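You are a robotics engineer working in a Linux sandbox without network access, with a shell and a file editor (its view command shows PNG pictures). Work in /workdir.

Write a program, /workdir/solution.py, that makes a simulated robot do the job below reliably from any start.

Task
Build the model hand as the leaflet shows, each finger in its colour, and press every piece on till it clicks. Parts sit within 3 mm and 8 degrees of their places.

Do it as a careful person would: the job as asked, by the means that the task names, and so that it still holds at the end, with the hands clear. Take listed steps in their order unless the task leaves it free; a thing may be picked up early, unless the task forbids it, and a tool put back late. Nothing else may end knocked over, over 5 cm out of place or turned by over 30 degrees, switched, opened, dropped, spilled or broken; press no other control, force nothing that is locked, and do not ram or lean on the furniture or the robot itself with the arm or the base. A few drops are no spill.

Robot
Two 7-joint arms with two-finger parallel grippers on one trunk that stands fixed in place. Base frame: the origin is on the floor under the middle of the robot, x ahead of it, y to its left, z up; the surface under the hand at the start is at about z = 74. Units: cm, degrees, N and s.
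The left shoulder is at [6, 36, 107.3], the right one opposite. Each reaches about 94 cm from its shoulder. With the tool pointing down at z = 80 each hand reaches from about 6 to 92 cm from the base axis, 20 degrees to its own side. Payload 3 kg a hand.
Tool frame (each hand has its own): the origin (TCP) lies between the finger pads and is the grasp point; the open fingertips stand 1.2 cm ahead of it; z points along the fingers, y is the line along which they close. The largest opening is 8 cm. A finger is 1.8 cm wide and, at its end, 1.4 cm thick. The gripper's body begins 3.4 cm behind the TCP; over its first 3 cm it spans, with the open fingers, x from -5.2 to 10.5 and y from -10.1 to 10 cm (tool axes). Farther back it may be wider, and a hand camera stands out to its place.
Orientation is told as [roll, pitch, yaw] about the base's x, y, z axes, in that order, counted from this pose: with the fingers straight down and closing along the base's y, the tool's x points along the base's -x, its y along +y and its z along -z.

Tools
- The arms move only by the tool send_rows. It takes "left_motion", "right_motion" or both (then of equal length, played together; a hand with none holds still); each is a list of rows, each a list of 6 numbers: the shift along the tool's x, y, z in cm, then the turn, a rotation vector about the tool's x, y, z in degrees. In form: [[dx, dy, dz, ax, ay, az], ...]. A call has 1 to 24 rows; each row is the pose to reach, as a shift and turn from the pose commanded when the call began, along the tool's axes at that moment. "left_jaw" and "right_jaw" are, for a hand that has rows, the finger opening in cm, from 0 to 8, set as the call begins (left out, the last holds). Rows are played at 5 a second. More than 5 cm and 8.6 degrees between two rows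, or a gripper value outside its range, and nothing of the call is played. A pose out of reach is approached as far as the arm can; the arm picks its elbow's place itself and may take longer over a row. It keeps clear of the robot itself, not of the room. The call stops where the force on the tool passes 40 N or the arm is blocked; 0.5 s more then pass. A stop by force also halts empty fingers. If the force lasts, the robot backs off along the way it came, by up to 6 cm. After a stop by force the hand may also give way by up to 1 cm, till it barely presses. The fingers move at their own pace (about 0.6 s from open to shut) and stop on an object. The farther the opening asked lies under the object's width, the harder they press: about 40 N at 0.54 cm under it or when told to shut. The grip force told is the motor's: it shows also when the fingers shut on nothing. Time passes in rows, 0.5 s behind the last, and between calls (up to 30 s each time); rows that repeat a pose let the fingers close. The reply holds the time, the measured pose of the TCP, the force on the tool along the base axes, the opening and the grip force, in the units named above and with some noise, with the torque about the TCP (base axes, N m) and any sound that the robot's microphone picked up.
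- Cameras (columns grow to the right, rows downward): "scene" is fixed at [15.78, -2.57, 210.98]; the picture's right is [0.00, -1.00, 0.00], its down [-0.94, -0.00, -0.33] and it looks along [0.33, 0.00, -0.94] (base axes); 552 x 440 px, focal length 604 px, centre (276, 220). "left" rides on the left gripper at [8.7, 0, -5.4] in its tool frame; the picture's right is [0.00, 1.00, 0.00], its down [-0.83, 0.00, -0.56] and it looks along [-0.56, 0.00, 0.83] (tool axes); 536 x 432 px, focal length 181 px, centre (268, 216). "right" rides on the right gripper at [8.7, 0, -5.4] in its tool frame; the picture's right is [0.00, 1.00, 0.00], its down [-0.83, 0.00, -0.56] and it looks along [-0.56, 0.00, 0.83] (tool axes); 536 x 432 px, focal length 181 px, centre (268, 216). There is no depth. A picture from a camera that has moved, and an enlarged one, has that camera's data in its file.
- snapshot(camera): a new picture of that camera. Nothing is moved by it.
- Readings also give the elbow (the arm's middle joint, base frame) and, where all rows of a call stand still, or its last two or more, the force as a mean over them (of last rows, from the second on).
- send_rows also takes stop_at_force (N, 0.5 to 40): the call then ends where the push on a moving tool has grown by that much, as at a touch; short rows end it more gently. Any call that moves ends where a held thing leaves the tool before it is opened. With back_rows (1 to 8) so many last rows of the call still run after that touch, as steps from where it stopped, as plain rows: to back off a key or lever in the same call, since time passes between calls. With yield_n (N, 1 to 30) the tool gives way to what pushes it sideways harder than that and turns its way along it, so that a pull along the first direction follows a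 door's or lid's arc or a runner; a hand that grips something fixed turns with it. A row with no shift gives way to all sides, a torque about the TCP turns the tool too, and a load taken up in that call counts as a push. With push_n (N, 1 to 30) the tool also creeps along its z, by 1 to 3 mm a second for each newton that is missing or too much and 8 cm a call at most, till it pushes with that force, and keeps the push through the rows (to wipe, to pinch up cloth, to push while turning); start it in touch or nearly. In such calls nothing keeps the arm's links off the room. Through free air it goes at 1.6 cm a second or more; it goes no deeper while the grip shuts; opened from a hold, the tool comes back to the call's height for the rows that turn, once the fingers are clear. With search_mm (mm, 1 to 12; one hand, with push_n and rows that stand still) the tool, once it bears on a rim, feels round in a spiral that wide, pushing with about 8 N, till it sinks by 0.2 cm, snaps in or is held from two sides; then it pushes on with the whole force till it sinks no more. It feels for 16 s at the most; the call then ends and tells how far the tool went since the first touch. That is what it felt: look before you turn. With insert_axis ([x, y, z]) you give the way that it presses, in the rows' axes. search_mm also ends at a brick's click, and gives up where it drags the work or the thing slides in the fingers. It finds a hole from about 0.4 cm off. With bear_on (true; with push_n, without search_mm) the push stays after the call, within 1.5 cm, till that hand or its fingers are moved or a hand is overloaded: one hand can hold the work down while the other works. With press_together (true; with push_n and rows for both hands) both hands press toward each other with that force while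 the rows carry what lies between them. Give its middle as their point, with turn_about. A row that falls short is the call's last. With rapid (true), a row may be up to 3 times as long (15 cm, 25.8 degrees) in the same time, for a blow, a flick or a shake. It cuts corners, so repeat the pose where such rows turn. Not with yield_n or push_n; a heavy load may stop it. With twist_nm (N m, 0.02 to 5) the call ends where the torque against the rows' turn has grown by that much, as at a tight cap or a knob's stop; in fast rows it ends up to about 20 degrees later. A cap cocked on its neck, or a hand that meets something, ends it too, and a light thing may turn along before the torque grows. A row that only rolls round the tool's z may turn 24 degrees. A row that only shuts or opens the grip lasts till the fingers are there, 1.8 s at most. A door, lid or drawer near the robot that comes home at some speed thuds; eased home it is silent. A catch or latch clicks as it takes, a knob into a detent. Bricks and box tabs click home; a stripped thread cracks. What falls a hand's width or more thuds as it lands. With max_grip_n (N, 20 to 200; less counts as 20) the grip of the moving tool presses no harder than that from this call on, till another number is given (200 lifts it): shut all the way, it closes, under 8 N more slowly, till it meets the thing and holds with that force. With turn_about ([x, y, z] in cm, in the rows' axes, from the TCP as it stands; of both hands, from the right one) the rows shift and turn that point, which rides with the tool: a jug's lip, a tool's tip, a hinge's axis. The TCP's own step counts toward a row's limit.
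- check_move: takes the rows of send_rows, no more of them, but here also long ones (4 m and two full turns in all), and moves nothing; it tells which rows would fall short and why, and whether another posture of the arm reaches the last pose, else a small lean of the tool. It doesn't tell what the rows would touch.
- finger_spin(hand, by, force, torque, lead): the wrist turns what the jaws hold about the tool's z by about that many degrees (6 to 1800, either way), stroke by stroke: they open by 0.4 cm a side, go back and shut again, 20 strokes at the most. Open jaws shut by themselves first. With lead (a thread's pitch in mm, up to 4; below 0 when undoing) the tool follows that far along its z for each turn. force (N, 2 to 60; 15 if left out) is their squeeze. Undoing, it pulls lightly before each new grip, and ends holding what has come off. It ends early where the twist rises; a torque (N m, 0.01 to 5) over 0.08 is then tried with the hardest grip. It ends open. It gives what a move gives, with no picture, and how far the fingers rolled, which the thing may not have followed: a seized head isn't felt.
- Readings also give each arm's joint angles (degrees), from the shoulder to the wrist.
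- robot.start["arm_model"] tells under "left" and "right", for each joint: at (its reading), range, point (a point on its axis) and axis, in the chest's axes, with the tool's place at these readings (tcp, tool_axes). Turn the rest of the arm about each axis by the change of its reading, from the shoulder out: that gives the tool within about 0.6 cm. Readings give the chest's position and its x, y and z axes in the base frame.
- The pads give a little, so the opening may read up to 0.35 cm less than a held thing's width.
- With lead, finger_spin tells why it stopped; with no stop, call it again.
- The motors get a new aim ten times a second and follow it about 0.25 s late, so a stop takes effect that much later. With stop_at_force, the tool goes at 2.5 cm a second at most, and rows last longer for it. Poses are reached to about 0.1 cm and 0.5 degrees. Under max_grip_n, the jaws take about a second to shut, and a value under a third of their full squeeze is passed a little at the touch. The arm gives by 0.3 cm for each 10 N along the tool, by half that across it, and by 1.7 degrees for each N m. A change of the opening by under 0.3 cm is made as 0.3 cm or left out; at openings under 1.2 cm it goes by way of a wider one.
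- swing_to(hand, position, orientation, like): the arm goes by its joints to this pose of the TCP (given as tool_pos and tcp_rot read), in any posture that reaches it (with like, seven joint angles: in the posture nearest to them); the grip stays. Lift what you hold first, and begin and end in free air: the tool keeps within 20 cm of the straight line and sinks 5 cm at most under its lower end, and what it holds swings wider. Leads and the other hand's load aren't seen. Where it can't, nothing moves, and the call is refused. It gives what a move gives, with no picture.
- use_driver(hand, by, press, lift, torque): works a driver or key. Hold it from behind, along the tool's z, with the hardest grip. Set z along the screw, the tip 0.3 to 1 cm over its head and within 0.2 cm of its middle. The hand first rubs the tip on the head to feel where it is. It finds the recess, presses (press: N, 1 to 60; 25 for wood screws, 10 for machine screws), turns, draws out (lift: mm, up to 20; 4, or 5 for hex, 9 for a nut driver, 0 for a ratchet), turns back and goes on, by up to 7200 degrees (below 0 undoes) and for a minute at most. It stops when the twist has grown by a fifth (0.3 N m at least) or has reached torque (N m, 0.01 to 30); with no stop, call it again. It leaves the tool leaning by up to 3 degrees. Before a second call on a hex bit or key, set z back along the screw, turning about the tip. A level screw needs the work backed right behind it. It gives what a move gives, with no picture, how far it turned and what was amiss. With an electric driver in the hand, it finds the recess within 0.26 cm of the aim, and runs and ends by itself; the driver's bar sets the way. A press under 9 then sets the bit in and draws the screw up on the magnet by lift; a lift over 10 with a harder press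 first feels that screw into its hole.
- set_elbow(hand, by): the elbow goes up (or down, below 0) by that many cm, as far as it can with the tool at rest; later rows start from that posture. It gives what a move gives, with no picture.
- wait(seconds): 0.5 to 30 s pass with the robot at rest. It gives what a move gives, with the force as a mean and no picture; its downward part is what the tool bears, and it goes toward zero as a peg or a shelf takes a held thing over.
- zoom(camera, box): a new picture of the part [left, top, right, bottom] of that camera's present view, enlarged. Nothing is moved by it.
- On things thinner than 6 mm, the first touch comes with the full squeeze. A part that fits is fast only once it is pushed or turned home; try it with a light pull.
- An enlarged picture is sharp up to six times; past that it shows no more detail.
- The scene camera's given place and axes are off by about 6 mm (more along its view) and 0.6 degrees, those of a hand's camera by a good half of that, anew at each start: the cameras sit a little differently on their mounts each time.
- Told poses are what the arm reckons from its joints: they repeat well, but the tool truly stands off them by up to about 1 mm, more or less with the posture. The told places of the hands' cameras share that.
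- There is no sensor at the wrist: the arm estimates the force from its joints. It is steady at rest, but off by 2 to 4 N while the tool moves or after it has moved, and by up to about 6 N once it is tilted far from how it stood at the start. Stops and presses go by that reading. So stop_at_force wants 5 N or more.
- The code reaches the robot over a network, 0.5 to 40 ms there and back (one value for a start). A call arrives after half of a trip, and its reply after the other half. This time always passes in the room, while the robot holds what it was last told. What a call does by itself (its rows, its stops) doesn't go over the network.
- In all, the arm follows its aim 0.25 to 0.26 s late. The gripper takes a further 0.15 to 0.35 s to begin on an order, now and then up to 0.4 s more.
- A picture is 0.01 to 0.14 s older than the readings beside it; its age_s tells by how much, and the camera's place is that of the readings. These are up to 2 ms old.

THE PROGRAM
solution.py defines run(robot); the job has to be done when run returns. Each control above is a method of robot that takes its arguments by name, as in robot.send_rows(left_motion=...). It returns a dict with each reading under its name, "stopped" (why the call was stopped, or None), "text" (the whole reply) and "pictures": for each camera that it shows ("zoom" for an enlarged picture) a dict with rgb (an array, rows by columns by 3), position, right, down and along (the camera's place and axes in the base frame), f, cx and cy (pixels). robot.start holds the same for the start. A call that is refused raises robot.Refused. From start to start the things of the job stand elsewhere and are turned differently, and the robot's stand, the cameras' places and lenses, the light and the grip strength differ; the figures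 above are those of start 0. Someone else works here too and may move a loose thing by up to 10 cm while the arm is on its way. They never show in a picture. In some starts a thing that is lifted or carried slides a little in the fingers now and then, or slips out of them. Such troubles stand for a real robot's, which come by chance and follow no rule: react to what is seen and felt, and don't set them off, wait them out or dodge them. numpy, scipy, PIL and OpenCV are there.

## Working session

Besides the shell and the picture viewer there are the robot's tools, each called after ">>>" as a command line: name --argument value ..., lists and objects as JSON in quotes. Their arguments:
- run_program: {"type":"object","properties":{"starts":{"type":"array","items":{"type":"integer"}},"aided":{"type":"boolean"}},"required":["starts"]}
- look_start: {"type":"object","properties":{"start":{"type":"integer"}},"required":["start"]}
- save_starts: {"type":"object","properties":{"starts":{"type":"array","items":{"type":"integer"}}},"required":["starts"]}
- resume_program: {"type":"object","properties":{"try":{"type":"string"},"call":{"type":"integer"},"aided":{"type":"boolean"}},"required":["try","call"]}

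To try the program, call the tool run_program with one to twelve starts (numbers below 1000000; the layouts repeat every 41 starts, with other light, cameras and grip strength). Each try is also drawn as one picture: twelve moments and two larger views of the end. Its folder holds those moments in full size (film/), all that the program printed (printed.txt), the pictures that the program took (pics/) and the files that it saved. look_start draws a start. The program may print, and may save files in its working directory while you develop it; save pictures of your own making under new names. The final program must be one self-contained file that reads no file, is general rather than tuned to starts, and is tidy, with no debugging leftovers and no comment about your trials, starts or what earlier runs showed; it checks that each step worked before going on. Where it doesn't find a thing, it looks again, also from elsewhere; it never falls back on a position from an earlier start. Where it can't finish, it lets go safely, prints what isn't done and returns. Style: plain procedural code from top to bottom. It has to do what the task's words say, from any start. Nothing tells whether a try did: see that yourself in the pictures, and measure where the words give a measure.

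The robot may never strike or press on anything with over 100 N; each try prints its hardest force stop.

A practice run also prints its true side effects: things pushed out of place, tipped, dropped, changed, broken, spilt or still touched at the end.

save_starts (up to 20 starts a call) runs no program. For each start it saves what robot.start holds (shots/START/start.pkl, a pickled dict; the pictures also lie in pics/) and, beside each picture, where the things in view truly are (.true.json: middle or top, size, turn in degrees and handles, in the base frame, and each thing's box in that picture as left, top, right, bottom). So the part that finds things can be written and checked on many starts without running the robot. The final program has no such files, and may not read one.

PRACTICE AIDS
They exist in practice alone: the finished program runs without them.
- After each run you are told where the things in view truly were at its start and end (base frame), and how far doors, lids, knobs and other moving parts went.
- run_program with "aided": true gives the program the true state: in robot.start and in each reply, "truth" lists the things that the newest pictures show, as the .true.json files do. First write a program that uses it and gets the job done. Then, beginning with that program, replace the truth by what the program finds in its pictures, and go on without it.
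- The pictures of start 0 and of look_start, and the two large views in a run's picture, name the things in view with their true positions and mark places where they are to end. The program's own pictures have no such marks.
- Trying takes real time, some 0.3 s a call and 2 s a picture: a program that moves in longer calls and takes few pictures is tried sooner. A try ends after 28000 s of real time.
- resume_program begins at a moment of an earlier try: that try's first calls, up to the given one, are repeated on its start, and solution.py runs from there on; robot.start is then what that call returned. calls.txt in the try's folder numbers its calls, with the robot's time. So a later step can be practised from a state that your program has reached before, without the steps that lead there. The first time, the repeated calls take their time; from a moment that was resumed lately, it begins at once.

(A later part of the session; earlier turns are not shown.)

>>> run_program --starts '[739,741,743,746,749,752,755,760,763,767,771,776]' --aided false

```text
start 739: the program ran to its end; ended at 1022 s after 725 calls; force stops 0; side effects: none; picture: runs/058_start739/film.png
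truly, at the start (base frame, cm): wrist stand middle [54.0, 3.4, 77.8], turned -95.0 degrees; printed palm middle [81.5, -32.0, 75.2], turned 133.0 degrees; red knuckle joint middle [76.1, 32.2, 75.1], turned -170.0 degrees; red finger tip middle [70.1, -10.9, 74.9], turned 146.0 degrees; orange knuckle joint middle [70.1, 13.5, 75.8], turned 88.0 degrees; orange finger joint middle [62.6, -36.5, 74.9], turned 115.0 degrees; orange finger tip middle [56.0, 36.2, 74.8], turned 157.0 degrees; yellow knuckle joint middle [83.2, 2.3, 74.9], turned -126.0 degrees; yellow finger joint middle [64.9, 19.9, 75.8], turned -87.0 degrees; yellow finger tip middle [62.8, -8.5, 74.8], turned -113.0 degrees; green knuckle joint middle [72.5, -4.0, 74.9], turned 81.0 degrees; green finger joint middle [76.2, 10.7, 74.9], turned 159.0 degrees; green finger tip middle [79.5, 25.0, 74.8], turned 114.0 degrees; blue knuckle joint middle [89.3, -15.6, 74.9], turned -150.0 degrees; blue finger joint middle [64.9, -16.5, 74.8], turned 97.0 degrees; blue finger tip middle [50.5, 20.3, 74.7], turned -5.0 degrees
truly, at the end (base frame, cm): wrist stand middle [48.0, 0.2, 77.8], turned 0.0 degrees; printed palm middle [46.3, 0.2, 85.0], turned 0.0 degrees; red knuckle joint middle [41.2, 0.2, 85.8], turned -166.0 degrees; red finger tip middle [41.2, 0.2, 88.3], turned 62.0 degrees; orange knuckle joint middle [44.6, 0.2, 90.8], turned -52.0 degrees; orange finger joint middle [44.6, 0.2, 93.7], turned -81.0 degrees; orange finger tip middle [44.6, 0.2, 95.6], turned -89.0 degrees; yellow knuckle joint middle [46.9, 0.2, 91.3], turned -92.0 degrees; yellow finger joint middle [46.9, 0.2, 94.6], turned -93.0 degrees; yellow finger tip middle [46.9, 0.2, 96.7], turned -88.0 degrees; green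 knuckle joint middle [49.2, 0.2, 90.8], turned -89.0 degrees; green finger joint middle [49.2, 0.2, 93.9], turned -88.0 degrees; green finger tip middle [49.2, 0.1, 95.8], turned -90.0 degrees; blue knuckle joint middle [51.5, 0.2, 89.8], turned -48.0 degrees; blue finger joint middle [51.5, 0.1, 92.3], turned -118.0 degrees; blue finger tip middle [51.5, 0.1, 93.9], turned -80.0 degrees
The model hand is built.

start 741: the program ran to its end; ended at 1158 s after 836 calls; force stops 0; side effects: none; picture: runs/058_start741/film.png
truly, at the start (base frame, cm): wrist stand middle [71.6, -4.3, 77.8], turned 162.0 degrees; printed palm middle [75.1, -19.7, 75.8], turned 86.0 degrees; red knuckle joint middle [55.7, 12.1, 75.0], turned 6.0 degrees; red finger tip middle [79.5, 6.8, 74.9], turned -20.0 degrees; orange knuckle joint middle [81.7, 21.0, 74.9], turned 38.0 degrees; orange finger joint middle [56.4, -26.0, 74.9], turned -150.0 degrees; orange finger tip middle [61.9, 33.2, 74.8], turned 99.0 degrees; yellow knuckle joint middle [80.7, -36.7, 74.9], turned 124.0 degrees; yellow finger joint middle [59.5, 23.0, 74.9], turned -70.0 degrees; yellow finger tip middle [52.8, -20.7, 74.8], turned -16.0 degrees; green knuckle joint middle [54.0, -3.5, 74.9], turned 5.0 degrees; green finger joint middle [57.1, 5.6, 74.9], turned -45.0 degrees; green finger tip middle [58.2, -11.9, 74.8], turned -78.0 degrees; blue knuckle joint middle [64.2, -29.3, 75.8], turned -140.0 degrees; blue finger joint middle [74.2, -24.3, 74.8], turned 6.0 degrees; blue finger tip middle [73.2, 15.0, 75.6], turned 20.0 degrees
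truly, at the end (base frame, cm): wrist stand middle [46.1, 9.8, 77.8], turned 0.0 degrees; printed palm middle [44.4, 9.9, 85.0], turned -1.0 degrees; red knuckle joint middle [39.3, 9.9, 85.8], turned 143.0 degrees; red finger tip middle [39.3, 9.9, 88.3], turned 83.0 degrees; orange knuckle joint middle [42.6, 9.9, 90.8], turned -65.0 degrees; orange finger joint middle [42.6, 9.8, 93.7], turned 90.0 degrees; orange finger tip middle [42.6, 9.8, 95.6], turned -91.0 degrees; yellow knuckle joint middle [44.9, 9.9, 91.3], turned -101.0 degrees; yellow finger joint middle [44.9, 9.9, 94.6], turned -93.0 degrees; yellow finger tip middle [44.9, 9.9, 96.7], turned -94.0 degrees; green knuckle joint middle [47.2, 9.8, 90.8], turned -98.0 degrees; green finger joint middle [47.2, 9.8, 93.9], turned -86.0 degrees; green finger tip middle [47.3, 9.8, 95.8], turned -93.0 degrees; blue knuckle joint middle [49.5, 9.8, 89.8], turned -89.0 degrees; blue finger joint middle [49.5, 9.8, 92.3], turned -89.0 degrees; blue finger tip middle [49.5, 9.8, 93.9], turned -90.0 degrees
palm: the fingers met something on the way down
The model hand is built.

start 743: the program ran to its end; ended at 1083 s after 770 calls; force stops 0; side effects: none; picture: runs/058_start743/film.png
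truly, at the start (base frame, cm): wrist stand middle [65.3, -9.2, 77.8], turned -92.0 degrees; printed palm middle [83.6, -43.2, 75.2], turned -161.0 degrees; red knuckle joint middle [60.9, 12.3, 75.1], turned -147.0 degrees; red finger tip middle [77.9, 1.0, 74.9], turned 172.0 degrees; orange knuckle joint middle [45.7, 19.6, 74.9], turned -168.0 degrees; orange finger joint middle [60.3, -21.8, 74.9], turned -9.0 degrees; orange finger tip middle [74.0, -20.4, 74.8], turned -18.0 degrees; yellow knuckle joint middle [63.3, -28.5, 75.8], turned -113.0 degrees; yellow finger joint middle [72.8, -12.6, 74.9], turned -153.0 degrees; yellow finger tip middle [78.2, -10.1, 74.8], turned -140.0 degrees; green knuckle joint middle [53.7, -28.5, 74.9], turned 45.0 degrees; green finger joint middle [55.9, -13.8, 74.9], turned 128.0 degrees; green finger tip middle [80.8, -14.5, 74.8], turned 138.0 degrees; blue knuckle joint middle [61.1, -38.6, 74.9], turned 30.0 degrees; blue finger joint middle [57.7, 2.0, 74.8], turned -113.0 degrees; blue finger tip middle [73.2, 28.3, 74.7], turned 33.0 degrees
truly, at the end (base frame, cm): wrist stand middle [48.1, 0.0, 77.8], turned 0.0 degrees; printed palm middle [46.4, 0.0, 85.0], turned 0.0 degrees; red knuckle joint middle [41.3, 0.0, 85.8], turned 55.0 degrees; red finger tip middle [41.3, 0.0, 88.3], turned 85.0 degrees; orange knuckle joint middle [44.7, 0.0, 90.8], turned -83.0 degrees; orange finger joint middle [44.7, 0.0, 93.7], turned 93.0 degrees; orange finger tip middle [44.7, 0.0, 95.6], turned 98.0 degrees; yellow knuckle joint middle [47.0, 0.0, 91.3], turned -89.0 degrees; yellow finger joint middle [47.0, 0.0, 94.6], turned -87.0 degrees; yellow finger tip middle [47.0, 0.0, 96.7], turned -114.0 degrees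; green knuckle joint middle [49.3, 0.0, 90.8], turned -88.0 degrees; green finger joint middle [49.2, 0.0, 93.9], turned -88.0 degrees; green finger tip middle [49.2, 0.0, 95.8], turned -76.0 degrees; blue knuckle joint middle [51.6, 0.0, 89.8], turned -54.0 degrees; blue finger joint middle [51.6, 0.0, 92.3], turned -95.0 degrees; blue finger tip middle [51.6, 0.0, 93.9], turned 53.0 degrees
The model hand is built.

start 746: the program ran to its end; ended at 927 s after 672 calls; force stops 0; side effects: none; picture: runs/058_start746/film.png
truly, at the start (base frame, cm): wrist stand middle [62.7, -4.0, 77.8], turned 2.0 degrees; printed palm middle [73.1, -26.7, 79.3], turned -90.0 degrees; red knuckle joint middle [54.6, 20.6, 75.0], turned 81.0 degrees; red finger tip middle [55.3, 27.4, 74.9], turned 108.0 degrees; orange knuckle joint middle [66.8, 9.1, 75.8], turned -111.0 degrees; orange finger joint middle [50.0, -20.2, 75.8], turned -13.0 degrees; orange finger tip middle [37.3, 12.1, 74.8], turned 147.0 degrees; yellow knuckle joint middle [69.1, -38.5, 74.9], turned -61.0 degrees; yellow finger joint middle [77.1, 22.3, 74.9], turned -23.0 degrees; yellow finger tip middle [83.5, -28.6, 74.8], turned -14.0 degrees; green knuckle joint middle [66.7, -14.2, 74.9], turned 75.0 degrees; green finger joint middle [77.0, 11.9, 74.9], turned 109.0 degrees; green finger tip middle [71.0, 30.4, 74.8], turned 4.0 degrees; blue knuckle joint middle [85.3, -19.3, 74.9], turned 172.0 degrees; blue finger joint middle [54.8, 8.6, 74.8], turned -58.0 degrees; blue finger tip middle [66.3, 20.6, 75.6], turned 132.0 degrees
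truly, at the end (base frame, cm): wrist stand middle [48.0, -6.0, 77.8], turned 0.0 degrees; printed palm middle [46.3, -6.0, 85.0], turned 0.0 degrees; red knuckle joint middle [41.2, -6.0, 85.8], turned 94.0 degrees; red finger tip middle [41.2, -6.0, 88.3], turned 94.0 degrees; orange knuckle joint middle [44.6, -6.0, 90.8], turned -107.0 degrees; orange finger joint middle [44.6, -6.0, 93.7], turned -94.0 degrees; orange finger tip middle [44.6, -6.0, 95.6], turned 89.0 degrees; yellow knuckle joint middle [46.9, -6.0, 91.3], turned -86.0 degrees; yellow finger joint middle [46.9, -6.0, 94.6], turned -108.0 degrees; yellow finger tip middle [46.9, -6.0, 96.7], turned -93.0 degrees; green knuckle joint middle [49.2, -6.0, 90.8], turned -91.0 degrees; green finger joint middle [49.1, -6.0, 93.9], turned -81.0 degrees; green finger tip middle [49.1, -6.0, 95.8], turned -91.0 degrees; blue knuckle joint middle [51.5, -6.0, 89.8], turned -89.0 degrees; blue finger joint middle [51.5, -6.1, 92.3], turned -72.0 degrees; blue finger tip middle [51.4, -6.1, 93.9], turned -91.0 degrees
The model hand is built.

start 749: the program ran to its end; ended at 972 s after 698 calls; force stops 0; side effects: none; picture: runs/058_start749/film.png
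truly, at the start (base frame, cm): wrist stand middle [70.6, -6.0, 77.8], turned 152.0 degrees; printed palm middle [90.3, -27.7, 75.2], turned -171.0 degrees; red knuckle joint middle [62.2, 31.3, 75.1], turned -93.0 degrees; red finger tip middle [68.9, 16.8, 75.8], turned 87.0 degrees; orange knuckle joint middle [70.6, 37.8, 74.9], turned -46.0 degrees; orange finger joint middle [74.4, -33.1, 74.9], turned 17.0 degrees; orange finger tip middle [78.4, 9.0, 74.8], turned -112.0 degrees; yellow knuckle joint middle [38.5, -12.2, 74.9], turned 138.0 degrees; yellow finger joint middle [49.1, -4.2, 74.9], turned 7.0 degrees; yellow finger tip middle [55.9, -40.0, 74.8], turned 30.0 degrees; green knuckle joint middle [54.3, -13.4, 74.9], turned -16.0 degrees; green finger joint middle [67.1, 35.4, 74.9], turned 70.0 degrees; green finger tip middle [63.8, 8.9, 75.7], turned 110.0 degrees; blue knuckle joint middle [53.6, -29.0, 74.9], turned 46.0 degrees; blue finger joint middle [56.3, -0.6, 74.8], turned 33.0 degrees; blue finger tip middle [42.6, 6.0, 74.7], turned -176.0 degrees
truly, at the end (base frame, cm): wrist stand middle [43.2, 9.9, 77.8], turned -1.0 degrees; printed palm middle [41.5, 9.9, 85.0], turned -1.0 degrees; red knuckle joint middle [36.4, 10.0, 85.8], turned -24.0 degrees; red finger tip middle [36.4, 10.0, 88.3], turned 111.0 degrees; orange knuckle joint middle [39.7, 10.0, 90.8], turned -67.0 degrees; orange finger joint middle [39.7, 10.0, 93.7], turned 90.0 degrees; orange finger tip middle [39.7, 10.0, 95.6], turned 139.0 degrees; yellow knuckle joint middle [42.0, 9.9, 91.3], turned -103.0 degrees; yellow finger joint middle [42.0, 10.0, 94.6], turned -108.0 degrees; yellow finger tip middle [42.0, 10.0, 96.7], turned -100.0 degrees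; green knuckle joint middle [44.3, 9.9, 90.8], turned -96.0 degrees; green finger joint middle [44.4, 9.8, 93.9], turned -85.0 degrees; green finger tip middle [44.4, 9.8, 95.8], turned -89.0 degrees; blue knuckle joint middle [46.6, 9.9, 89.8], turned -98.0 degrees; blue finger joint middle [46.6, 9.9, 92.3], turned -99.0 degrees; blue finger tip middle [46.6, 9.9, 93.9], turned -98.0 degrees
The model hand is built.

start 752: the program ran to its end; ended at 1092 s after 791 calls; force stops 0; side effects: none; picture: runs/058_start752/film.png
truly, at the start (base frame, cm): wrist stand middle [70.8, -9.4, 77.8], turned 75.0 degrees; printed palm middle [53.6, -34.4, 75.2], turned 70.0 degrees; red knuckle joint middle [64.8, 6.0, 75.0], turned 114.0 degrees; red finger tip middle [84.7, 0.3, 74.9], turned -88.0 degrees; orange knuckle joint middle [57.4, 4.0, 74.9], turned 125.0 degrees; orange finger joint middle [83.8, -5.1, 74.9], turned -159.0 degrees; orange finger tip middle [71.6, -21.3, 74.8], turned -170.0 degrees; yellow knuckle joint middle [84.4, -18.3, 74.9], turned 0.0 degrees; yellow finger joint middle [60.2, -3.4, 74.9], turned 70.0 degrees; yellow finger tip middle [78.2, -44.9, 74.8], turned 45.0 degrees; green knuckle joint middle [73.7, -27.3, 75.8], turned -5.0 degrees; green finger joint middle [59.8, -7.4, 74.9], turned 172.0 degrees; green finger tip middle [77.4, 16.3, 75.7], turned -98.0 degrees; blue knuckle joint middle [91.7, -21.4, 74.9], turned 152.0 degrees; blue finger joint middle [63.8, -22.4, 74.8], turned 64.0 degrees; blue finger tip middle [80.9, 11.4, 75.6], turned 63.0 degrees
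truly, at the end (base frame, cm): wrist stand middle [50.1, -9.9, 77.8], turned 0.0 degrees; printed palm middle [48.4, -9.9, 85.0], turned 0.0 degrees; red knuckle joint middle [43.3, -9.9, 85.8], turned 91.0 degrees; red finger tip middle [43.3, -9.9, 88.3], turned -99.0 degrees; orange knuckle joint middle [46.7, -9.9, 90.8], turned -86.0 degrees; orange finger joint middle [46.7, -9.9, 93.7], turned 84.0 degrees; orange finger tip middle [46.7, -9.9, 95.6], turned -93.0 degrees; yellow knuckle joint middle [48.9, -9.9, 91.3], turned -90.0 degrees; yellow finger joint middle [49.0, -9.9, 94.6], turned -81.0 degrees; yellow finger tip middle [49.0, -9.9, 96.7], turned -92.0 degrees; green knuckle joint middle [51.3, -10.0, 90.8], turned -91.0 degrees; green finger joint middle [51.3, -10.0, 93.9], turned -91.0 degrees; green finger tip middle [51.3, -10.0, 95.8], turned -92.0 degrees; blue knuckle joint middle [53.6, -10.0, 89.8], turned -54.0 degrees; blue finger joint middle [53.6, -10.0, 92.3], turned -98.0 degrees; blue finger tip middle [53.6, -9.9, 93.9], turned -83.0 degrees
green tip: it is not where it was seen
The model hand is built.

start 755: the program ran to its end; ended at 949 s after 698 calls; force stops 0; side effects: none; picture: runs/058_start755/film.png
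truly, at the start (base frame, cm): wrist stand middle [55.3, -7.3, 77.8], turned -3.0 degrees; printed palm middle [71.1, -7.2, 75.2], turned 105.0 degrees; red knuckle joint middle [61.2, 33.8, 75.0], turned -145.0 degrees; red finger tip middle [66.6, 36.6, 74.9], turned 9.0 degrees; orange knuckle joint middle [73.2, 3.7, 74.9], turned -76.0 degrees; orange finger joint middle [59.1, -32.7, 74.9], turned -103.0 degrees; orange finger tip middle [52.6, 11.4, 74.8], turned 65.0 degrees; yellow knuckle joint middle [63.3, -23.6, 74.9], turned 128.0 degrees; yellow finger joint middle [50.6, 5.1, 74.9], turned 162.0 degrees; yellow finger tip middle [68.2, -39.3, 74.8], turned 116.0 degrees; green knuckle joint middle [47.9, -24.3, 75.8], turned 30.0 degrees; green finger joint middle [72.5, 27.7, 74.9], turned 28.0 degrees; green finger tip middle [43.6, 10.5, 74.8], turned -3.0 degrees; blue knuckle joint middle [80.1, -33.7, 74.9], turned 108.0 degrees; blue finger joint middle [65.3, -16.2, 74.8], turned 47.0 degrees; blue finger tip middle [48.6, 12.1, 74.7], turned 177.0 degrees
truly, at the end (base frame, cm): wrist stand middle [47.8, -8.0, 77.8], turned 0.0 degrees; printed palm middle [46.1, -8.0, 85.0], turned 0.0 degrees; red knuckle joint middle [41.0, -8.0, 85.8], turned 90.0 degrees; red finger tip middle [41.0, -8.0, 88.3], turned 74.0 degrees; orange knuckle joint middle [44.3, -8.0, 90.8], turned -61.0 degrees; orange finger joint middle [44.3, -8.0, 93.7], turned 51.0 degrees; orange finger tip middle [44.3, -8.0, 95.6], turned 87.0 degrees; yellow knuckle joint middle [46.6, -8.0, 91.3], turned -91.0 degrees; yellow finger joint middle [46.6, -7.9, 94.6], turned -86.0 degrees; yellow finger tip middle [46.6, -7.9, 96.7], turned -91.0 degrees; green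 knuckle joint middle [48.9, -8.0, 90.8], turned -62.0 degrees; green finger joint middle [49.0, -8.0, 93.9], turned -154.0 degrees; green finger tip middle [49.0, -8.0, 95.8], turned -83.0 degrees; blue knuckle joint middle [51.3, -8.0, 89.8], turned -87.0 degrees; blue finger joint middle [51.3, -8.0, 92.3], turned -85.0 degrees; blue finger tip middle [51.3, -8.0, 93.9], turned -95.0 degrees
green middle: it is not where it was seen
The model hand is built.

start 760: the program ran to its end; ended at 1006 s after 735 calls; force stops 0; side effects: none; picture: runs/058_start760/film.png
truly, at the start (base frame, cm): wrist stand middle [68.2, -10.8, 77.8], turned -93.0 degrees; printed palm middle [84.9, -22.8, 78.7], turned -5.0 degrees; red knuckle joint middle [57.9, -14.0, 75.0], turned -88.0 degrees; red finger tip middle [76.3, 26.6, 74.9], turned 55.0 degrees; orange knuckle joint middle [57.2, 7.2, 74.9], turned 43.0 degrees; orange finger joint middle [60.7, -31.1, 75.8], turned 30.0 degrees; orange finger tip middle [79.6, 2.7, 74.8], turned 106.0 degrees; yellow knuckle joint middle [71.2, -37.7, 74.9], turned 120.0 degrees; yellow finger joint middle [81.9, -5.7, 74.9], turned -3.0 degrees; yellow finger tip middle [73.8, -23.9, 74.8], turned -33.0 degrees; green knuckle joint middle [58.4, -46.0, 75.0], turned -88.0 degrees; green finger joint middle [63.5, 29.2, 74.9], turned 128.0 degrees; green finger tip middle [79.2, 19.0, 74.8], turned -2.0 degrees; blue knuckle joint middle [79.3, -42.2, 74.9], turned -53.0 degrees; blue finger joint middle [77.5, -18.0, 74.8], turned -121.0 degrees; blue finger tip middle [78.6, 8.5, 74.7], turned 87.0 degrees
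truly, at the end (base frame, cm): wrist stand middle [48.1, -4.0, 77.8], turned 0.0 degrees; printed palm middle [46.4, -4.0, 85.0], turned 0.0 degrees; red knuckle joint middle [41.3, -4.0, 85.8], turned 90.0 degrees; red finger tip middle [41.3, -4.0, 88.3], turned 90.0 degrees; orange knuckle joint middle [44.7, -4.0, 90.8], turned -82.0 degrees; orange finger joint middle [44.7, -4.0, 93.7], turned -94.0 degrees; orange finger tip middle [44.7, -4.1, 95.6], turned 93.0 degrees; yellow knuckle joint middle [47.0, -4.0, 91.3], turned -89.0 degrees; yellow finger joint middle [47.0, -3.9, 94.6], turned -141.0 degrees; yellow finger tip middle [47.1, -3.9, 96.7], turned -92.0 degrees; green knuckle joint middle [49.3, -4.0, 90.8], turned 51.0 degrees; green finger joint middle [49.3, -4.0, 93.9], turned -91.0 degrees; green finger tip middle [49.3, -4.0, 95.8], turned -88.0 degrees; blue knuckle joint middle [51.6, -4.0, 89.8], turned -90.0 degrees; blue finger joint middle [51.6, -4.0, 92.3], turned -87.0 degrees; blue finger tip middle [51.6, -4.0, 93.9], turned -81.0 degrees
The model hand is built.

start 763: the program ran to its end; ended at 949 s after 714 calls; force stops 0; side effects: none; picture: runs/058_start763/film.png
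truly, at the start (base frame, cm): wrist stand middle [52.6, -11.6, 77.8], turned -105.0 degrees; printed palm middle [69.0, -15.4, 75.2], turned 38.0 degrees; red knuckle joint middle [74.1, 26.2, 75.0], turned 112.0 degrees; red finger tip middle [49.0, 12.5, 74.9], turned 97.0 degrees; orange knuckle joint middle [46.7, 1.8, 74.9], turned 95.0 degrees; orange finger joint middle [55.7, -34.8, 74.9], turned 31.0 degrees; orange finger tip middle [55.9, 29.4, 74.8], turned 127.0 degrees; yellow knuckle joint middle [76.7, -3.0, 74.9], turned 61.0 degrees; yellow finger joint middle [74.7, 19.0, 74.9], turned -167.0 degrees; yellow finger tip middle [43.2, -39.4, 74.8], turned -104.0 degrees; green knuckle joint middle [64.2, -29.0, 75.8], turned 96.0 degrees; green finger joint middle [72.2, 10.8, 74.9], turned 122.0 degrees; green finger tip middle [52.7, 21.8, 74.8], turned -38.0 degrees; blue knuckle joint middle [62.9, -34.9, 75.8], turned 140.0 degrees; blue finger joint middle [83.3, -34.0, 74.8], turned -92.0 degrees; blue finger tip middle [66.0, 13.1, 75.6], turned 159.0 degrees
truly, at the end (base frame, cm): wrist stand middle [48.2, -10.1, 77.8], turned 0.0 degrees; printed palm middle [46.5, -10.1, 85.0], turned 0.0 degrees; red knuckle joint middle [41.4, -10.1, 85.8], turned 104.0 degrees; red finger tip middle [41.4, -10.1, 88.3], turned 69.0 degrees; orange knuckle joint middle [44.7, -10.1, 90.8], turned -77.0 degrees; orange finger joint middle [44.8, -10.1, 93.7], turned 127.0 degrees; orange finger tip middle [44.8, -10.1, 95.6], turned 89.0 degrees; yellow knuckle joint middle [47.0, -10.1, 91.3], turned -87.0 degrees; yellow finger joint middle [47.1, -10.0, 94.6], turned -72.0 degrees; yellow finger tip middle [47.1, -10.0, 96.7], turned -94.0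 degrees; green knuckle joint middle [49.3, -10.1, 90.8], turned -49.0 degrees; green finger joint middle [49.3, -10.0, 93.9], turned -66.0 degrees; green finger tip middle [49.3, -10.0, 95.8], turned -89.0 degrees; blue knuckle joint middle [51.6, -10.1, 89.8], turned -88.0 degrees; blue finger joint middle [51.6, -10.1, 92.3], turned -94.0 degrees; blue finger tip middle [51.6, -10.1, 93.9], turned -83.0 degrees
orange middle: it slipped out of the fingers
The model hand is built.

start 767: the program ran to its end; ended at 1175 s after 859 calls; force stops 0; side effects: none; picture: runs/058_start767/film.png
truly, at the start (base frame, cm): wrist stand middle [67.9, -6.3, 77.8], turned 91.0 degrees; printed palm middle [81.6, -14.3, 75.2], turned 102.0 degrees; red knuckle joint middle [54.8, 8.7, 75.0], turned -101.0 degrees; red finger tip middle [52.4, -13.8, 74.9], turned 116.0 degrees; orange knuckle joint middle [49.9, -5.2, 74.9], turned 71.0 degrees; orange finger joint middle [75.5, -34.1, 74.9], turned 120.0 degrees; orange finger tip middle [80.6, 2.4, 74.8], turned -103.0 degrees; yellow knuckle joint middle [47.9, -39.7, 74.9], turned 16.0 degrees; yellow finger joint middle [75.7, 15.8, 74.9], turned -176.0 degrees; yellow finger tip middle [60.6, -20.3, 74.8], turned -154.0 degrees; green knuckle joint middle [92.4, -35.3, 74.9], turned 149.0 degrees; green finger joint middle [57.3, -2.6, 74.9], turned 73.0 degrees; green finger tip middle [66.1, 27.2, 74.8], turned 58.0 degrees; blue knuckle joint middle [77.3, -5.4, 74.9], turned -41.0 degrees; blue finger joint middle [69.4, -47.3, 74.8], turned -18.0 degrees; blue finger tip middle [48.8, 16.8, 74.7], turned 161.0 degrees
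truly, at the end (base frame, cm): wrist stand middle [48.2, 7.9, 77.8], turned 0.0 degrees; printed palm middle [46.5, 7.9, 85.0], turned 0.0 degrees; red knuckle joint middle [41.4, 7.9, 85.8], turned 90.0 degrees; red finger tip middle [41.4, 8.0, 88.3], turned 55.0 degrees; orange knuckle joint middle [44.7, 7.9, 90.8], turned -97.0 degrees; orange finger joint middle [44.8, 8.0, 93.7], turned 98.0 degrees; orange finger tip middle [44.8, 8.0, 95.6], turned -91.0 degrees; yellow knuckle joint middle [47.0, 7.9, 91.3], turned 53.0 degrees; yellow finger joint middle [47.0, 7.9, 94.6], turned -67.0 degrees; yellow finger tip middle [47.0, 7.9, 96.7], turned -85.0 degrees; green knuckle joint middle [49.3, 7.9, 90.8], turned -66.0 degrees; green finger joint middle [49.3, 7.9, 93.9], turned -92.0 degrees; green finger tip middle [49.3, 7.9, 95.8], turned -65.0 degrees; blue knuckle joint middle [51.6, 7.9, 89.8], turned -100.0 degrees; blue finger joint middle [51.6, 7.9, 92.3], turned -97.0 degrees; blue finger tip middle [51.7, 7.9, 93.9], turned -92.0 degrees
yellow knuckle: it slipped out of the fingers
The model hand is built.

start 771: the program ran to its end; ended at 993 s after 717 calls; force stops 0; side effects: none; picture: runs/058_start771/film.png
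truly, at the start (base frame, cm): wrist stand middle [55.5, -8.3, 77.8], turned 3.0 degrees; printed palm middle [79.7, -34.9, 75.2], turned 96.0 degrees; red knuckle joint middle [80.3, 0.9, 75.0], turned 82.0 degrees; red finger tip middle [77.2, 0.4, 74.9], turned 7.0 degrees; orange knuckle joint middle [62.0, 10.1, 74.9], turned 109.0 degrees; orange finger joint middle [72.8, -6.0, 74.9], turned -147.0 degrees; orange finger tip middle [70.9, 25.7, 75.7], turned 172.0 degrees; yellow knuckle joint middle [59.7, -20.6, 75.8], turned 21.0 degrees; yellow finger joint middle [63.8, 13.1, 74.9], turned -108.0 degrees; yellow finger tip middle [50.1, -20.6, 74.8], turned -10.0 degrees; green knuckle joint middle [67.7, -38.3, 74.9], turned -56.0 degrees; green finger joint middle [80.4, 34.5, 74.9], turned -117.0 degrees; green finger tip middle [50.9, 24.5, 74.8], turned -54.0 degrees; blue knuckle joint middle [83.3, -8.6, 74.9], turned 102.0 degrees; blue finger joint middle [55.3, 1.7, 74.8], turned 28.0 degrees; blue finger tip middle [55.5, 34.3, 74.7], turned -50.0 degrees
truly, at the end (base frame, cm): wrist stand middle [48.1, -8.0, 77.8], turned 0.0 degrees; printed palm middle [46.4, -8.0, 85.0], turned 0.0 degrees; red knuckle joint middle [41.3, -8.0, 85.8], turned 91.0 degrees; red finger tip middle [41.3, -7.9, 88.3], turned 32.0 degrees; orange knuckle joint middle [44.6, -8.0, 90.8], turned -81.0 degrees; orange finger joint middle [44.7, -8.0, 93.7], turned -80.0 degrees; orange finger tip middle [44.7, -8.0, 95.6], turned -92.0 degrees; yellow knuckle joint middle [46.9, -8.0, 91.3], turned -105.0 degrees; yellow finger joint middle [46.9, -8.0, 94.6], turned -83.0 degrees; yellow finger tip middle [46.9, -8.1, 96.7], turned -87.0 degrees; green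 knuckle joint middle [49.2, -8.1, 90.8], turned -91.0 degrees; green finger joint middle [49.3, -8.1, 93.9], turned -89.0 degrees; green finger tip middle [49.3, -8.1, 95.8], turned -92.0 degrees; blue knuckle joint middle [51.6, -8.1, 89.8], turned -94.0 degrees; blue finger joint middle [51.6, -8.1, 92.3], turned -95.0 degrees; blue finger tip middle [51.6, -8.1, 93.9], turned -92.0 degrees
blue middle: it is not where it was seen
The model hand is built.

start 776: the program ran to its end; ended at 963 s after 716 calls; force stops 0; side effects: none; picture: runs/058_start776/film.png
truly, at the start (base frame, cm): wrist stand middle [56.1, -5.8, 77.8], turned 87.0 degrees; printed palm middle [65.7, -19.8, 75.2], turned 3.0 degrees; red knuckle joint middle [64.5, 29.1, 75.0], turned -50.0 degrees; red finger tip middle [76.9, -21.5, 74.9], turned -74.0 degrees; orange knuckle joint middle [66.6, -0.9, 74.9], turned -122.0 degrees; orange finger joint middle [77.9, -5.4, 74.9], turned -153.0 degrees; orange finger tip middle [59.2, 20.6, 75.7], turned 54.0 degrees; yellow knuckle joint middle [43.8, -9.1, 74.9], turned -141.0 degrees; yellow finger joint middle [64.1, -3.0, 74.9], turned -90.0 degrees; yellow finger tip middle [73.3, -11.2, 74.8], turned -68.0 degrees; green knuckle joint middle [47.3, -29.9, 74.9], turned 50.0 degrees; green finger joint middle [72.1, 10.9, 74.9], turned 3.0 degrees; green finger tip middle [49.8, 24.2, 74.8], turned -54.0 degrees; blue knuckle joint middle [74.7, -39.2, 74.9], turned 174.0 degrees; blue finger joint middle [68.6, -38.7, 74.8], turned 162.0 degrees; blue finger tip middle [75.4, 24.3, 74.7], turned -49.0 degrees
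truly, at the end (base frame, cm): wrist stand middle [48.1, 4.0, 77.8], turned 0.0 degrees; printed palm middle [46.4, 4.0, 85.0], turned 0.0 degrees; red knuckle joint middle [41.3, 4.0, 85.8], turned 91.0 degrees; red finger tip middle [41.3, 4.1, 88.3], turned 55.0 degrees; orange knuckle joint middle [44.6, 4.0, 90.8], turned 30.0 degrees; orange finger joint middle [44.6, 4.0, 93.7], turned -85.0 degrees; orange finger tip middle [44.6, 4.0, 95.6], turned -89.0 degrees; yellow knuckle joint middle [46.9, 4.0, 91.3], turned -98.0 degrees; yellow finger joint middle [46.9, 4.0, 94.6], turned -94.0 degrees; yellow finger tip middle [46.9, 4.0, 96.7], turned -91.0 degrees; green knuckle joint middle [49.2, 4.0, 90.8], turned -88.0 degrees; green finger joint middle [49.3, 4.0, 93.9], turned -90.0 degrees; green finger tip middle [49.3, 4.0, 95.8], turned -91.0 degrees; blue knuckle joint middle [51.5, 4.0, 89.8], turned -92.0 degrees; blue finger joint middle [51.6, 4.0, 92.3], turned -90.0 degrees; blue finger tip middle [51.6, 4.0, 93.9], turned -92.0 degrees
blue knuckle: it is not where it was seen
The model hand is built.
```

```bash
cd /workdir; wc -l solution.py; ls runs | tail -15; python -c "import ast;ast.parse(open('solution.py').read());print('ok')"; grep -n "open(\|pickle\|np.load\|imwrite\|truth\|dbg" solution.py | head
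```

```text
1982 solution.py
055_start664
056_start664
057_start664
058_start739
058_start741
058_start743
058_start746
058_start749
058_start752
058_start755
058_start760
058_start763
058_start767
058_start771
058_start776
ok
```

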